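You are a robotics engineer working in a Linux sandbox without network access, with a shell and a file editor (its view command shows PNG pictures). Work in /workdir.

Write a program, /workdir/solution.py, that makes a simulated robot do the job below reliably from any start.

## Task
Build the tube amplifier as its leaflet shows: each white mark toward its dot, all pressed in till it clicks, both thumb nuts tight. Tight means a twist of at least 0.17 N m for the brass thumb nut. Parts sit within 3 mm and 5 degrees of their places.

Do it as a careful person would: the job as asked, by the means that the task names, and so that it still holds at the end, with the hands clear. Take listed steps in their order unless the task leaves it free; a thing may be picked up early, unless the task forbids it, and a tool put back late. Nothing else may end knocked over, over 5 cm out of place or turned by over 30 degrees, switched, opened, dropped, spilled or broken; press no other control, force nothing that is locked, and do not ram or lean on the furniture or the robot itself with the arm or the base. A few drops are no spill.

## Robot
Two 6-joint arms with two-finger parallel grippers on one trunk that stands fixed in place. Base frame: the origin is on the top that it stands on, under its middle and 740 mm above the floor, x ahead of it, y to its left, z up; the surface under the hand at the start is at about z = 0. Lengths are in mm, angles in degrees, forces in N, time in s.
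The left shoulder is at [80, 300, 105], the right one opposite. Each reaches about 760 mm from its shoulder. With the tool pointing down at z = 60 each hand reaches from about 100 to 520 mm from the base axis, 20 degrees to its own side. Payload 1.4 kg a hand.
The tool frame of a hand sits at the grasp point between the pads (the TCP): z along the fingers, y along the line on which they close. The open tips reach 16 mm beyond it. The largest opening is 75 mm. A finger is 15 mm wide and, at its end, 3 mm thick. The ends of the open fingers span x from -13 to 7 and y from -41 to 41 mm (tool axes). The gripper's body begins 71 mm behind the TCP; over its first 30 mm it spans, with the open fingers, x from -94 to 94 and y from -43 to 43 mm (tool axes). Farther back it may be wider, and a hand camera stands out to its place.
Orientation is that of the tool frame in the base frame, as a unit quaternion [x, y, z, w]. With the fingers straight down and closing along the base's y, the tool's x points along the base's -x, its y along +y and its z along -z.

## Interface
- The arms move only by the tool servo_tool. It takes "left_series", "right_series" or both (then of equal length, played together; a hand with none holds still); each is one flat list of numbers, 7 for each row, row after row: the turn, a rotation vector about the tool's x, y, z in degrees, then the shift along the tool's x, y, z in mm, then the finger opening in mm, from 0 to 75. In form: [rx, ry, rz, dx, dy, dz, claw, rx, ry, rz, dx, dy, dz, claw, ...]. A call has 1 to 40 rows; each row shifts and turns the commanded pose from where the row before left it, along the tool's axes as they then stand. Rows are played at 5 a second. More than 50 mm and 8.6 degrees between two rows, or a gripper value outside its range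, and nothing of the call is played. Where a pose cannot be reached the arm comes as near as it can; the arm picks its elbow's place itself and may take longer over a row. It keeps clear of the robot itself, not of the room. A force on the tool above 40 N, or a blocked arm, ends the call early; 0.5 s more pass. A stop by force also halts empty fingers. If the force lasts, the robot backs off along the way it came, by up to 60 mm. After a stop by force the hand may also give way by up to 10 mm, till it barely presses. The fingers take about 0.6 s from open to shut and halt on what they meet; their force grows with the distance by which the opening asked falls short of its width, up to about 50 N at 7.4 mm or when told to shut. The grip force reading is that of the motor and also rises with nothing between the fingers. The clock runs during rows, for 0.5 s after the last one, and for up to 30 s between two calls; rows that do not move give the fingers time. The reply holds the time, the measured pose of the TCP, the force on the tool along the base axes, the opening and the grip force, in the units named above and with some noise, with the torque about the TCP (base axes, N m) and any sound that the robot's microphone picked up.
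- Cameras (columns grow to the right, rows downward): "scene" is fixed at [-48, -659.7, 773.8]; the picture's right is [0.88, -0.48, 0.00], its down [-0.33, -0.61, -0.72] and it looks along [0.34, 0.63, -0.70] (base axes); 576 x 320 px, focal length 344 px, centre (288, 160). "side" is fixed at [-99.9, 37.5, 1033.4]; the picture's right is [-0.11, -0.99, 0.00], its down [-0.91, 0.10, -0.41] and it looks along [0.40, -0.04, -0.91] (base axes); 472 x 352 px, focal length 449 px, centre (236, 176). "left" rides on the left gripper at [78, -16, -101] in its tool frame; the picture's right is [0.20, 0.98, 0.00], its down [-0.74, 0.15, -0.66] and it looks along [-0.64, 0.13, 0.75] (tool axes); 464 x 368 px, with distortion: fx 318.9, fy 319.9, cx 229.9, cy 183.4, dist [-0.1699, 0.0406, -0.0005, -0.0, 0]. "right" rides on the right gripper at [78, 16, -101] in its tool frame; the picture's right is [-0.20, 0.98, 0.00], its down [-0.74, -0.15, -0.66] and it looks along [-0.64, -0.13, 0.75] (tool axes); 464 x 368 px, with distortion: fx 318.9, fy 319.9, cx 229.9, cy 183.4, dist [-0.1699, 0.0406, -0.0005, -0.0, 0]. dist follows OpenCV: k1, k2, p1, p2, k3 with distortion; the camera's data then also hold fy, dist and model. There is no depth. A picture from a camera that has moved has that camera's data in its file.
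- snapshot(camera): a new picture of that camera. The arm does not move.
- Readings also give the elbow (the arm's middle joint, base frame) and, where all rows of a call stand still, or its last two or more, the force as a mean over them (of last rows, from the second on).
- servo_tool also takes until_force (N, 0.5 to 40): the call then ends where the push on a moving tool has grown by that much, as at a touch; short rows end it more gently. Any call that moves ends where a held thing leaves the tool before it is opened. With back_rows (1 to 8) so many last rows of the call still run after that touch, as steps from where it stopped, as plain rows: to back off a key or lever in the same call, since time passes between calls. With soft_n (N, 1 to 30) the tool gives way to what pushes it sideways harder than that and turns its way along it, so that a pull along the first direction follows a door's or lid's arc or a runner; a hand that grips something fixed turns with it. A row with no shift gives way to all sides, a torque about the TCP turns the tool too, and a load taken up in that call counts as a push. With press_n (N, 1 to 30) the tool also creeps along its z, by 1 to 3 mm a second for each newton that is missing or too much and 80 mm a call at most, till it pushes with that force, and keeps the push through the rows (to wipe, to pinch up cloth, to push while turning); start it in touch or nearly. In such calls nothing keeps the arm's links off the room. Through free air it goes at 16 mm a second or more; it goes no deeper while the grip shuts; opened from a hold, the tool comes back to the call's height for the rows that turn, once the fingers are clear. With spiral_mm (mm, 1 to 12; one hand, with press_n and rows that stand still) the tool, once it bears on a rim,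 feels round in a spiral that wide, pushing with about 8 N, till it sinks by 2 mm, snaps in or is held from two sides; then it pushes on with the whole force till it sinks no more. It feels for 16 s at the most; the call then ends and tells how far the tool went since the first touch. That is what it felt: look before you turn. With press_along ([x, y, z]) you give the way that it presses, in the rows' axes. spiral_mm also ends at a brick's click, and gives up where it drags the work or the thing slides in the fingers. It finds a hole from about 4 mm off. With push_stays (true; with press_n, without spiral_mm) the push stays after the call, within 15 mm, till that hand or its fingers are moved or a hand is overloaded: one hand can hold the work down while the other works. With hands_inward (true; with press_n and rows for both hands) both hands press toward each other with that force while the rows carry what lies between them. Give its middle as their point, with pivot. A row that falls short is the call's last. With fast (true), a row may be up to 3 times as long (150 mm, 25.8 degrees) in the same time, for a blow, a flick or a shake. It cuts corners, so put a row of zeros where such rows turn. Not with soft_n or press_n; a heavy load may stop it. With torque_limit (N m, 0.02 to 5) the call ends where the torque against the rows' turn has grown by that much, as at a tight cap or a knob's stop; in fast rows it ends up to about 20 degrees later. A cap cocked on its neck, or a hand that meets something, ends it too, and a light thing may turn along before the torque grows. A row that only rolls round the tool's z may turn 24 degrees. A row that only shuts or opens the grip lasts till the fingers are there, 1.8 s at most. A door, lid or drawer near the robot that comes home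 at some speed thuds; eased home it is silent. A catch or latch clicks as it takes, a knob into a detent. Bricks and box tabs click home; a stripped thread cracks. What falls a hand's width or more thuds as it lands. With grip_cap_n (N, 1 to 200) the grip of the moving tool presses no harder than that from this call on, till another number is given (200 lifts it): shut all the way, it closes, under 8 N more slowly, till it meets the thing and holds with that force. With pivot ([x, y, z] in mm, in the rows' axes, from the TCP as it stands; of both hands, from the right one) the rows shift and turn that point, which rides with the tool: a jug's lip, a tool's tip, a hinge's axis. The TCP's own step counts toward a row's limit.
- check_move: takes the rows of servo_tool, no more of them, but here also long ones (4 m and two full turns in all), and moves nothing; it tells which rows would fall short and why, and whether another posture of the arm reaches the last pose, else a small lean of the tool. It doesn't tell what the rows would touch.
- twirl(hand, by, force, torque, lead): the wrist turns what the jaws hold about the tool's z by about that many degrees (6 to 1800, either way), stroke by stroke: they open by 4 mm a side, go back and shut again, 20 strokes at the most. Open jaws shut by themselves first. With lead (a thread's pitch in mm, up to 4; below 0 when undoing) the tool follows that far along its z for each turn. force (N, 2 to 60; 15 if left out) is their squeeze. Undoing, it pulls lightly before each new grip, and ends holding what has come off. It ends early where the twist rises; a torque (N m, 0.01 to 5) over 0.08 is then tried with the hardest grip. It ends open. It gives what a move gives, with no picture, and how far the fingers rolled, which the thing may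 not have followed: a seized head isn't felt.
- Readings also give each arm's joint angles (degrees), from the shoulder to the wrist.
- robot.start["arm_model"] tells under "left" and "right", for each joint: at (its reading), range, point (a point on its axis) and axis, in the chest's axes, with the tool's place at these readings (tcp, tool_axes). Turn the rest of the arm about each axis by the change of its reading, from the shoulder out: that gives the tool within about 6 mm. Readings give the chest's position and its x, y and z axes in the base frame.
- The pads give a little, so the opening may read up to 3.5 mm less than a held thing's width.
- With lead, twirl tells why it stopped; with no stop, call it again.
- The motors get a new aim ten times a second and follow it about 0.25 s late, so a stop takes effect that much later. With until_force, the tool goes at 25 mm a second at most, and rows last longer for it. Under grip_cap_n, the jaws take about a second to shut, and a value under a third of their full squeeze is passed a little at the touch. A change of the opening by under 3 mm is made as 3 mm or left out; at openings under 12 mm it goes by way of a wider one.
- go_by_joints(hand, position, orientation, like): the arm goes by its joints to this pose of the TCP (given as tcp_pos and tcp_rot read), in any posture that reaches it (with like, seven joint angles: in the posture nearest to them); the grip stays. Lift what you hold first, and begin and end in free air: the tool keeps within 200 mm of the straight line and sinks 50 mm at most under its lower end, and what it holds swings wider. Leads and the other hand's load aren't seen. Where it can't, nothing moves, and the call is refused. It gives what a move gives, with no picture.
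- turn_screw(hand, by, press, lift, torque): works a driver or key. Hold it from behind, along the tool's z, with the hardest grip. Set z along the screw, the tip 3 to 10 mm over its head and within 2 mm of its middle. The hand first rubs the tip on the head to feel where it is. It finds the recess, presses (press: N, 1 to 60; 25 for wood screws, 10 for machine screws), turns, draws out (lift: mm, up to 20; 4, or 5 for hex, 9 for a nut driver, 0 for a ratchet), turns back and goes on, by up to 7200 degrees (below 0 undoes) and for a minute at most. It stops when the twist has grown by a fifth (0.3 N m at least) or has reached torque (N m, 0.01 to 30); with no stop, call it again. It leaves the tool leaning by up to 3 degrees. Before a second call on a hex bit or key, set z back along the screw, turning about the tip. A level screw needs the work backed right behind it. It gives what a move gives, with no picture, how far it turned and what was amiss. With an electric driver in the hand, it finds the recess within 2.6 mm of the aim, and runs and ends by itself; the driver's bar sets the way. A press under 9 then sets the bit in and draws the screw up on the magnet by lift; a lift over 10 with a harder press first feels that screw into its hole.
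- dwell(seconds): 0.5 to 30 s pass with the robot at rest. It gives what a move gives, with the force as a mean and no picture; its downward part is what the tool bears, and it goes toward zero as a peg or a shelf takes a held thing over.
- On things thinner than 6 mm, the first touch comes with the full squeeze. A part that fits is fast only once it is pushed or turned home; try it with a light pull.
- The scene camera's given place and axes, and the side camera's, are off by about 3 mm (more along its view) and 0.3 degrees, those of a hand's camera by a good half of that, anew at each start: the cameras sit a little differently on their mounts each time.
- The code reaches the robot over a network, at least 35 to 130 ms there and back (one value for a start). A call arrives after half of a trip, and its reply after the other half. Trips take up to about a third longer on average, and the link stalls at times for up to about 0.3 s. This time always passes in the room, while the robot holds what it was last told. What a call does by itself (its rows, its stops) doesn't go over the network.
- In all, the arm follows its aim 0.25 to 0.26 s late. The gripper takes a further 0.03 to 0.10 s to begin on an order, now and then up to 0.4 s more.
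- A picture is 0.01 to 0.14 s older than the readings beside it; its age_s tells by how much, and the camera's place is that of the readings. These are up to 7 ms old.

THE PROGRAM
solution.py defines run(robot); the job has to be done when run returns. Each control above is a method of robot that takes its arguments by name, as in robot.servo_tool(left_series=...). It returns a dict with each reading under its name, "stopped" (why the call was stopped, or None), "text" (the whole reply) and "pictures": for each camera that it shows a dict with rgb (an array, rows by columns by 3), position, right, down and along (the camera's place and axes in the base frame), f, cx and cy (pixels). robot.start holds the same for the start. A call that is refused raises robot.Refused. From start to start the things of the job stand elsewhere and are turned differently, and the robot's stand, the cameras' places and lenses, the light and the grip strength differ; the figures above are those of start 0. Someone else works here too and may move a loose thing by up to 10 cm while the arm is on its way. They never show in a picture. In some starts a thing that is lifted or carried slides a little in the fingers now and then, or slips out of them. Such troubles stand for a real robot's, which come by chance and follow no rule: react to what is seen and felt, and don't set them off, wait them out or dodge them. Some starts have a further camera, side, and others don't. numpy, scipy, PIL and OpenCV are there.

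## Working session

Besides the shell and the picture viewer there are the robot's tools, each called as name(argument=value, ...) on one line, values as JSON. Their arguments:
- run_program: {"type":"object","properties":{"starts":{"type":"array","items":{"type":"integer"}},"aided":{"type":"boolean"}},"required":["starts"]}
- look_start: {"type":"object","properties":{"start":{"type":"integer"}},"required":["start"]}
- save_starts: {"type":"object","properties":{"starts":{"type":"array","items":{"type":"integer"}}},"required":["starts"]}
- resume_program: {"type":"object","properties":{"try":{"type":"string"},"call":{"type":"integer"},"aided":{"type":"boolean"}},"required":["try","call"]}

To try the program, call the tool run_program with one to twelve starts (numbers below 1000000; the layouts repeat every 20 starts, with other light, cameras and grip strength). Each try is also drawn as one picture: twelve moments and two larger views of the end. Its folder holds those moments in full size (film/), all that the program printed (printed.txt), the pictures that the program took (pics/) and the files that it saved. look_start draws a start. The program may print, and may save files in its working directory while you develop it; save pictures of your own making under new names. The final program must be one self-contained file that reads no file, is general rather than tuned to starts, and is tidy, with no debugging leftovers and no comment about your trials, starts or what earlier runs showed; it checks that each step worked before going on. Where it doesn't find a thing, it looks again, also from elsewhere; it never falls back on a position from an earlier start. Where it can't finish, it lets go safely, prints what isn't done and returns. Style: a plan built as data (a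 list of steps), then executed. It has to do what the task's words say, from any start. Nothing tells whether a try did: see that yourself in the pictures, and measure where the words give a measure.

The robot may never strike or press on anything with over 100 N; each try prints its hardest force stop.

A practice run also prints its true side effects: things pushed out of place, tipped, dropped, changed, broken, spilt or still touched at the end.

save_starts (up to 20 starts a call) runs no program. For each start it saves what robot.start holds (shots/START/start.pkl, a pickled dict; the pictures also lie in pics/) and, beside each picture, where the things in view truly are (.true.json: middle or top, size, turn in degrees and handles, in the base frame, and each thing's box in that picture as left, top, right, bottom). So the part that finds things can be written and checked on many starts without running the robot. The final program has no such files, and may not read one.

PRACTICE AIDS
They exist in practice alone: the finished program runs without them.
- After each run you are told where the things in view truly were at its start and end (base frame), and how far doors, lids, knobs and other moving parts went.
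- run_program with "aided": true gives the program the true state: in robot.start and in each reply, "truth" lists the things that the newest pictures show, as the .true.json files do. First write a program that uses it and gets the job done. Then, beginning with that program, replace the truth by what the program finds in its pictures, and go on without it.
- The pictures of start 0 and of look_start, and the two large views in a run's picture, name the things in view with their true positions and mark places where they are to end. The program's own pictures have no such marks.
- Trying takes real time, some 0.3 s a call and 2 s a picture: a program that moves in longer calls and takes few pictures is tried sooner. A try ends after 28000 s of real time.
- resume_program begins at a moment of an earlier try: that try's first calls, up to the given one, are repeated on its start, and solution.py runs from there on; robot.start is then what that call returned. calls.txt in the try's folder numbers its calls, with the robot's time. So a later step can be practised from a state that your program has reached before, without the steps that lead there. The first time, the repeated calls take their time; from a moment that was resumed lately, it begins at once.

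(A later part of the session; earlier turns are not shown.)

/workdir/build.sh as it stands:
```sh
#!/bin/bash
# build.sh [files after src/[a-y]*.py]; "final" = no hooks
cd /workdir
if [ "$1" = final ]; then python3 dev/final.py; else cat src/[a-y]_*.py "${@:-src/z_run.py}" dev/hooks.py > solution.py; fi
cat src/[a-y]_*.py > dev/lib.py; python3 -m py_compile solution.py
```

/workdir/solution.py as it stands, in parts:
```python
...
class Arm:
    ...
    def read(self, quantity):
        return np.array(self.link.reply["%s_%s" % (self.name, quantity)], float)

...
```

```bash
cd /workdir; awk -F'[][]' '$2>=275 && $2<=345' runs/046_start6015/out.txt | grep -v "  down\|  press\|  chassis\|  held" | cut -c1-170 | head -50; echo; awk -F'[][]' '$2>=190 && $2<=215' runs/046_start6023/out.txt | grep -v "  down\|  press\|  chassis" | cut -c1-170 | head -20
```

```text
[281] NOTE stood [296.8 238.9  62.5] 0 [('red-base', [297.0, 241.0, 56.0], 0)]
[283]   seen 283 0.87
[285]   seen 285 0.76
[287]   seen 287 0.77
[287] power tube right 7.0 yaw 4 10 lean 18 [ 419.9 -259.    24.6]
[290] TROUBLE fit the left power tube the power tube is not where it was
[290] == state trouble
[298]   stock power tube [([418.0, -257.0, 66.0], 0, 0.58)]
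[298] NOTE gathered power tube [ 419.9 -259.    24.6] 0 [ 418.2 -257.6   25.9]
[298] == state fit the left power tube
[301]   seen 301 0.87
[303]   seen 303 0.71
[305]   seen 305 0.76
[305] power tube right 11.9 yaw 5 10 lean 18 [ 418.2 -257.6   25.9]
[308] TROUBLE fit the left power tube the power tube is not where it was
[308] == state trouble
[316]   stock power tube [([418.0, -258.0, 66.0], 0, 0.54)]
[316] NOTE gathered power tube [ 418.2 -257.6   25.9] 0 [ 418.2 -258.6   25.8]
[316] == state fit the left power tube
[319]   seen 319 0.9
[321]   seen 321 0.74
[323]   seen 323 0.79
[323] power tube right 14.5 yaw -6 0 lean 22 [ 418.2 -258.6   25.8]
[326]   seen 326 0.72
[328]   seen 328 0.85
[330]   at [ 1.3 -0.5 -0.8  0.1 -0.1 -0. ] [ 0.5  0.1  0.8  0.2 -0.1 -0.1]
[333] == state picked

[190] RESULT left capacitor ['heard: snap']
[192] == state fit the left power tube
[192] power tube left 4.9 yaw -41 -30 lean 10 [413.2 188.2  25.8]
[194]   seen 194 0.88
[196]   seen 196 0.94
[198]   at [ 0.3 -0.5  0.2  0.  -0.   1.2] [ 0.6 -0.3  0.9 -0.2 -0.3  0. ]
[201]   SLID [ 3.1 -0.6 18.5  0.6 -0.2  0.7]
[201]   SLID [ 0.3 -0.1 -1.7 -0.1 -0.6  0.1]
[201]   held 201 0.94 [0. 0. 0. 0. 0. 0.]
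[202] == state picked
[202] TROUBLE fit the left power tube the left hand finds no free way
[202] == state trouble
[206]   held 206 0.88 [ 0.1  0.2  0.1 -0.1  0.2  0. ]
```

```bash
cd /workdir; cat dev/final.py; ./build.sh final; wc solution.py; awk '{n=length($0)} n>100{c++} n>105{d++} n>110{e++} END{print c,d,e}' solution.py; python3 -m pyflakes solution.py 2>&1 | head; python3 - <<'E'
import ast,re,collections
s=open('/workdir/solution.py').read(); t=ast.parse(s)
names=collections.Counter(re.findall(r'[A-Za-z_]\w*',s))
for n in ast.walk(t):
    if isinstance(n,(ast.FunctionDef,ast.ClassDef)) and names[n.name]<2: print('unused def',n.name)
    if isinstance(n,ast.Name) and isinstance(n.ctx,ast.Store) and names[n.id]<2: print('unused name',n.id,n.lineno)
    if isinstance(n,ast.Attribute) and isinstance(n.ctx,ast.Store) and names[n.attr]<2: print('unused attr',n.attr)
for f in ast.walk(t):
    if isinstance(f,ast.FunctionDef):
        st={n.id for n in ast.walk(f) if isinstance(n,ast.Name) and isinstance(n.ctx,ast.Store)}|{a.arg for a in f.args.args}
        ld={n.id for n in ast.walk(f) if isinstance(n,ast.Name) and isinstance(n.ctx,ast.Load)}
        u=st-ld-{'_','self'}
        if u: print(f.name,u)
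E
```

```text
import glob,re
out=[]
for f in sorted(glob.glob('/workdir/src/[a-z]_*.py')):
    for l in open(f):
        t=l.strip()
        if t.startswith(('say(','save_state(')) or t.endswith('# dev'): continue
        out.append(l.replace('except Stopped as stop:','except Stopped:'))
open('/workdir/solution.py','w').write(''.join(out).rstrip('\n')+'\n')
  2600  15245 125105 solution.py
42 9 2
python3.13: No module named pyflakes
unused def __str__
play {'rows'}
```

```bash
cd /workdir; cat src/b_arm.py
```

```text
# ---------------------------------------------------------------- the arms

class Chain:
    """The kinematics of one arm, with a model of how its readings err."""

    # Joint offsets, sag of the three pitch joints, shift and turn of the base and of the camera.
    SPREAD = np.repeat([0.7, 3.0, 0.7, 3.0, 0.7, 1.8, 0.2], 3)
    # The joints' springs in N m per radian.
    STIFFNESS = np.array([85.0, 85.0, 85.0, 11.0, 11.0, 11.0])
    # Points in the left hand's tool frame, and how far they have to stay from its own upper arm.
    BUMPERS = np.array([(77, -20, -129, 80), (78, 0, -101, 80), (0, 0, 0, 80), (-40, 0, -65, 129)])

    def __init__(self, model, chest):
        self.used = [i for i, axis in enumerate(model["axis"]) if any(axis)]
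        self.home = np.array(model["at"])[self.used]
        self.limits = np.array(model["range"])[self.used]
        self.points = carry(chest, np.array(model["point"])[self.used])
        axes = np.array(model["axis"])[self.used] @ chest[:3, :3].T
        self.axes = axes / np.linalg.norm(axes, axis=1, keepdims=True)
        tool_axes = Rotation.from_matrix(np.array(model["tool_axes"]).T).as_matrix()
        self.tool = chest @ frame(model["tcp"], tool_axes)
        self.home_jacobian = self.forward(self.home)[1]
        self.side = np.sign(self.points[0, 1])
        self.errors = np.zeros(len(self.SPREAD))
        self.berth = 0.0

    def forward(self, joints):
        """The tool's pose, its Jacobian and the joints' places."""
        rotation, shift, points, axes = np.eye(3), np.zeros(3), [], []
        for point, axis, angle in zip(self.points, self.axes, joints - self.home):
            points.append(rotation @ point + shift)
            axes.append(rotation @ axis)
            rotation = rotation @ turn(axis * angle)
            shift = points[-1] - rotation @ point
        pose = frame(shift, rotation) @ self.tool
        axes, points = np.array(axes), np.array(points)
        return pose, np.vstack([np.radians(np.cross(axes, pose[:3, 3] - points)).T, axes.T]), points

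    def solve(self, pose):
        """Joint angles for a pose, whatever their limits, or None."""
        joints = self.home
        for _ in range(30):
            reached, jacobian, _ = self.forward(joints)
            miss = gap(reached, pose)
            if np.abs(miss).max() < 0.02:
                return self.home + wrap(joints - self.home)
            step = np.linalg.solve(jacobian.T @ jacobian + 1e-3 * np.eye(6), jacobian.T @ miss)
            joints = joints + step * min(1.0, 20.0 / np.abs(step).max())
        return None

    def margin(self, joints):
        return min((joints - self.limits[:, 0]).min(), (self.limits[:, 1] - joints).min())

    def offsets(self, jacobian, errors):
        offsets = errors[:6].copy()
        offsets[1:4] += errors[6:9] * (self.home_jacobian - jacobian)[2, 1:4] / np.radians(300.0)
        return offsets

    def footing(self, errors):
        """The base's displacement, given that the TCP is read about right at the start."""
        drift = self.home_jacobian[:3] @ errors[:6]
        return nudged(frame(self.tool[:3, 3]), errors[9:15]) @ frame(-self.tool[:3, 3] - drift)

    def correction(self, joints, errors=None):
        """The transform that takes a read pose to the true one."""
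        errors = self.errors if errors is None else errors
        read, jacobian, _ = self.forward(joints)
        true = self.forward(joints + self.offsets(jacobian, errors))[0]
        return self.footing(errors) @ true @ inverse(read)

    def mount(self, nominal, errors=None):
        """The camera's pose in the tool's frame."""
        return nudged(nominal, (self.errors if errors is None else errors)[15:])

    def joints_for(self, pose):
        """What the joints read when the tool truly is at this pose, or None."""
        joints = self.solve(inverse(self.footing(self.errors)) @ pose)
        if joints is None:
            return None
        return joints - self.offsets(self.forward(joints)[1], self.errors)

    def reaches(self, pose, margin=2.5):
        """Whether the joints allow the pose, as read and in truth, and the hand clears its arm."""
        joints, true = self.joints_for(pose), self.solve(pose)
        if joints is None or true is None or min(self.margin(joints), self.margin(true) + 1.5) < margin:
            return False
        read, _, (_, shoulder, elbow, *_) = self.forward(joints)
        upper_arm = np.vstack([np.linspace(shoulder - 100 * UP, shoulder, 4),
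                               np.linspace(shoulder, elbow, 10)])
        hand = carry(read, self.BUMPERS[:, :3] * [1, self.side, 1])
        room = np.linalg.norm(upper_arm[:, None] - hand, axis=2) - self.BUMPERS[:, 3]
        return room.min() > self.berth

    def wound(self, joints, lever, force):
        """How far a force, at a lever from the TCP, winds the joints' springs."""
        jacobian = self.forward(joints + self.errors[:6])[1]
        torque = np.degrees(jacobian[:3]).T @ force + jacobian[3:].T @ np.cross(lever, force)
        return np.degrees(torque / 1000 / self.STIFFNESS)

    def loaded(self, aim, lever, force):
        """The aim that makes the hand, resting at aim, push with just this force."""
        joints = self.solve(aim)
        if joints is None:
            raise Trouble("a pose is out of reach")
        wound = self.forward(joints + self.wound(joints, lever, force))[0]
        return wound @ inverse(self.forward(joints)[0]) @ aim


class Link:
    """The robot, its newest reply and what it has heard."""

    def __init__(self, robot):
        self.robot, self.reply, self.sounds = robot, robot.start, []

    def call(self, control, **arguments):
        reply = getattr(self.robot, control)(**arguments)
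        self.sounds += [line for line in reply["text"].splitlines() if line.startswith("heard")]
        return reply

    def play(self, aims, rest=0, **options):
        """Sends the commanded poses of one or both arms as rows, which count in tenths."""
        count = max(map(len, aims.values())) + rest
        for first in range(0, count, 40):
            series = {}
            for arm, poses in aims.items():
                rows = series[arm.name + "_series"] = []
                for index in range(first, min(first + 40, count)):
                    step = inverse(arm.aim) @ poses[index] if index < len(poses) else np.eye(4)
                    row = np.round([*angles(step[:3, :3]), *step[:3, 3], arm.claw], 1)
                    arm.aim = arm.aim @ frame(row[3:6], turn(row[:3]))
                    rows += row.tolist()
            try:
                self.reply = self.call("servo_tool", **series, **options)
                short = [line for line in self.reply["text"].splitlines() if "out of reach" in line]
                stopped = self.reply["stopped"] or " ".join(short)
            except self.robot.Refused as refusal:
                stopped = str(refusal)
            if stopped:
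                for arm in aims:
                    arm.aim = arm.reading
                    if "robot's body" in stopped:
                        arm.chain.berth = min(16.0, arm.chain.berth + 8.0)
                raise Stopped(stopped)

    def heard(self, sound):
        return any(sound in line for line in self.sounds)


class Arm:
    """Moves one hand through true poses."""

    OPEN = 75.0

    def __init__(self, link, name):
        self.link, self.name, start = link, name, link.robot.start
        chest = frame(start["chest position"], np.array(start["chest axes"]).T)
        self.chain = Chain(start["arm_model"][name], chest)
        self.base, self.side = self.chain.points[0], self.chain.side
        self.rest = np.array([260.0, self.base[1], 210.0])
        self.aim = self.reading
        self.claw = self.OPEN
        # The camera's given place is off by a shift that stays the same in the base frame.
        camera = picture_pose(start["pictures"][name])
        self.lens = frame((78, -16 * self.side, -101), (inverse(self.reading) @ camera)[:3, :3])
        self.misplaced = (camera - self.reading @ self.lens)[:3, 3]
        # The part in the hand, its pose there as last seen, and as it was taken.
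        self.part = self.hold = self.taken = None
        # Where along the tool's y the camera sees the fingers meet.
        self.middle = 0.0

    def read(self, quantity):
        return np.array(self.link.reply["%s_%s" % (self.name, quantity)], float)

    @property
    def reading(self):
        return frame(self.read("tcp_pos"), Rotation.from_quat(self.read("tcp_rot")).as_matrix())

    @property
    def joints(self):
        return self.read("joint angles")[self.chain.used]

    @property
    def pose(self):
        return self.chain.correction(self.joints) @ self.reading

    @property
    def opening(self):
        return float(self.read("opening"))

    @property
    def parked(self):
        return np.linalg.norm(self.pose[:3, 3] - self.rest) < 30

    @property
    def lag(self):
        """How far the hand is from where it is told to be."""
        return float(np.linalg.norm(gap(self.reading, self.aim)[:3]))

    def as_read(self, pose):
        joints = self.chain.joints_for(pose)
        if joints is None:
            raise Trouble("a pose is out of the %s arm's reach" % self.name)
        return inverse(self.chain.correction(joints)) @ pose

    def play(self, aims, rest=0, **options):
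        self.link.play({self: aims}, rest, **options)

    def move(self, *poses, step=20.0, swing=6.0, rest=0):
        """Goes through true poses in straight lines."""
        aims = [self.aim]
        for pose in poses:
            aims += between(aims[-1], self.as_read(pose), step, swing)
        self.play(aims[1:], rest)

    def nudge(self, change, step=20.0, rest=0):
        """Shifts and turns the commanded pose."""
        change = np.r_[change, np.zeros(6 - len(change))]
        self.play(between(self.aim, nudged(self.aim, change), step, 6.0), rest)

    def settle(self, pose, within=0.8, tries=5):
        """Works against the joints' friction till the hand is at the pose."""
        for _ in range(tries):
            miss = gap(self.pose, pose)
            there = np.linalg.norm(miss[:3]) < within and np.linalg.norm(miss[3:]) < 0.8
            if there or self.lag > 18:
                break
            self.nudge(miss * [0.8, 0.8, 0.6, 0.6, 0.6, 0.6])

    def gives(self):
        """Whether what the hand holds follows a light pull upward."""
        low = self.pose[2, 3]
        self.nudge(UP * (9 + max(0.0, self.reading[2, 3] - self.aim[2, 3])), step=4)
        say('  pulled', round(self.pose[2, 3] - low, 1), self.read('contact_force'))
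        return self.pose[2, 3] - low > 2.5

    def fingers(self, opening, rest=2, **options):
        self.claw = float(np.clip(opening, 0.0, self.OPEN))
        self.play([], rest, **options)

    def look(self):
        """A picture of the hand's camera, placed by the calibrated readings."""
        view = View(self.link.call("snapshot", camera=self.name)["pictures"][self.name])
        view.hand, view.joints, view.opening = self.name, self.joints, self.opening
        view.reading = shifted(view.pose, -self.misplaced) @ inverse(self.lens)
        self.place(view)
        return view

    def place(self, view, errors=None):
        view.mount = self.chain.mount(self.lens, errors)
        view.pose = self.chain.correction(view.joints, errors) @ view.reading @ view.mount
```

```bash
cd /workdir; for f in src/*.py; do awk -v f=$(basename $f .py) 'length($0)>100 && $0 !~ /^ *say\(/ {print f":"FNR":"length($0)": "$0}' $f; done
```

```text
b_arm:85:104:         if joints is None or true is None or min(self.margin(joints), self.margin(true) + 1.5) < margin:
c_view:89:101:         colours = cv2.remap(self.image, flat, None, cv2.INTER_CUBIC, borderMode=cv2.BORDER_REPLICATE)
e_parts:128:104:                 middle += rounding * (abs(facing[1]) * one + abs(facing[0]) * other) / np.hypot(*facing)
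e_parts:150:101:                   rims=((9.55, 6.8), (8.7, 11.5), (8.75, 45.6), (7.35, 53.8)), rings=((7.35, 53.8),),
e_parts:160:103:            holes=((0, 8.8), (32.5, 8.8), (-32.5, 8.8), (65, 8.8), (-65, 8.8), (125, 3.8), (-125, 3.8)))
e_parts:162:101: KIT = {BAR: 1, TRANSFORMER: 2, CAPACITOR: 2, POWER_TUBE: 2, RECTIFIER: 1, NUT: 2, KNOB: 2, SHIELD: 3,
e_parts:217:107:         middle = upright(carry(self.pose, UP * (kind.height - kind.spigot) / 2), bearing(self.pose[:3, 2]))
e_parts:227:103:     return upright(middle, heading) @ frame(rotation=turn([0, tilt, 0])) @ frame(-UP * kind.height / 2)
e_search:40:104:         pixels = view.pixels(facing(view, places, arc(UP * height, radius, 180, 60, radius / 3)[:, :3]))
e_search:114:103:     fit = fit_outline(view, pose if start is None else start, kind.body, spread, (5, 4, 3, 2), pillars,
e_search:121:102:     merit = fit.support * min(1.0, fit.count / (0.6 * whole)) - 0.1 * (kind.marked and turned is None)
e_search:129:106:     return apart(part for part in parts if part.merit > 0.55 and painted(view, kind, part.place[None])[0])
e_search:180:103:                       lambda eye: kind.fallen.body(carry(middle, eye)) - np.r_[middle[:3, 3], 0, 0, 0],
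e_search:189:102:         merit -= 0.3 * ((lookup(view.kept(paint_map, paint), pixels) & seen).sum() < 0.3 * seen.sum())
e_search:233:108:         if all(np.linalg.norm((part.middle - other.middle)[:2]) > 1.4 * part.kind.radius for other in kept):
f_space:5:101:     ticks = [np.linspace(low, high, int(np.ceil((high - low) / spacing)) + 1) for low, high in spans]
f_space:12:105:     points = [grid((-94, 7), (-50, 50), (-63, -63)), grid((-94, 7), (-43, 43), (-100, -100), spacing=20),
f_space:46:103:     return float(np.where(outside > 0, outside, np.minimum(np.maximum(aside, above), above / 4)).min())
f_space:58:105:     for margin, place, more in itertools.product(margins, places, np.arange(lean, max(60, lean + 7), 3)):
g_bench:47:103:         """The robot's trunk and feet, the chassis, the stand behind it and the parts, as obstacles."""
g_bench:81:102:         floor = max([MAT_Z] + [kind.stands + kind.height + 5 for kind in filter(self.lacking, KINDS)])
g_bench:210:105:         """The parts of a kind, other than the known ones, that these views show standing at a height."""
g_bench:214:110:             found = search(view, kind, np.r_[centre[:2], level], 240 if near is None else 130, self.pillars())
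g_bench:266:102:                                       if abs(part.place[2] - part.kind.stands) < 6 and not part.lying]
h_hands:74:110:         points, onward = (carry(view.tool, carry(swung, shape[:, :3] + step * shape[:, 3:]) + slides[:, None])
h_hands:157:102:         places = [place for place in places if beside(place[None], others)[0].min() > kind.radius + 8]
h_hands:178:102:                                                 grid((-250, -220), (-150, 150), (0, 0), spacing=30)]))
h_hands:211:106:         """The ways in which a part can be taken from where it would lie, with the hand at these leans."""
h_hands:238:111:         way = self.easiest(ways, [(0, pose) for pose in self.open_poses(part, tilt) if self.handy(part, pose)])
h_hands:251:107:             ways = (self.best_way(part, stage, 30) for stage in self.stages(part) if distance(stage) > 130)
h_hands:271:112:             part.pose = upright(self.ground(way.goal[None, :3, 3])[0] + UP * part.kind.spigot, yaw_of(way.goal))
h_hands:282:103:         """Takes a part for a slot, after standing it up, turning or moving it where that is needed."""
h_hands:295:104:             way = next((way for way in (self.best_way(part, *goal) for part in ready) if way.arm), None)
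h_hands:310:101:                 part.pose = toppled(part.kind, middle, bearing(seen.pose[:3, 2]), tilt_of(part.pose))
h_hands:461:101:         """Steers the held part into its slot, till it rests there. Tells where its home truly is."""
h_hands:528:101:         """Presses on a fitted part's top with the finger tips, for where it slides in their grip."""
h_hands:532:102:             pose = tool_pose(top, yaw_of(self.chassis) + yaw, lean) @ frame(-TIP - (0, arm.middle, 0))
i_guard:30:101:     """The frame of the bar's hole on an arm's side as its view has it, near a known one; or None."""
i_guard:55:101:         self.link.play({arm: [nudged(start, gap(start, end) * (i + 1) / count) for i in range(count)]
i_guard:66:102:         return np.array([gap(home, arm.pose @ arm.hold @ end_of(arm)) for arm, home in homes.items()])
j_nuts:16:101:                key=lambda lean: min(21, len(sweep(arm, lambda yaw: nut @ grasp_of(NUT, yaw, lean)))))
j_nuts:45:101:         """Sets the held nut on its stud and turns it, till a light pull shows that it has caught."""
```

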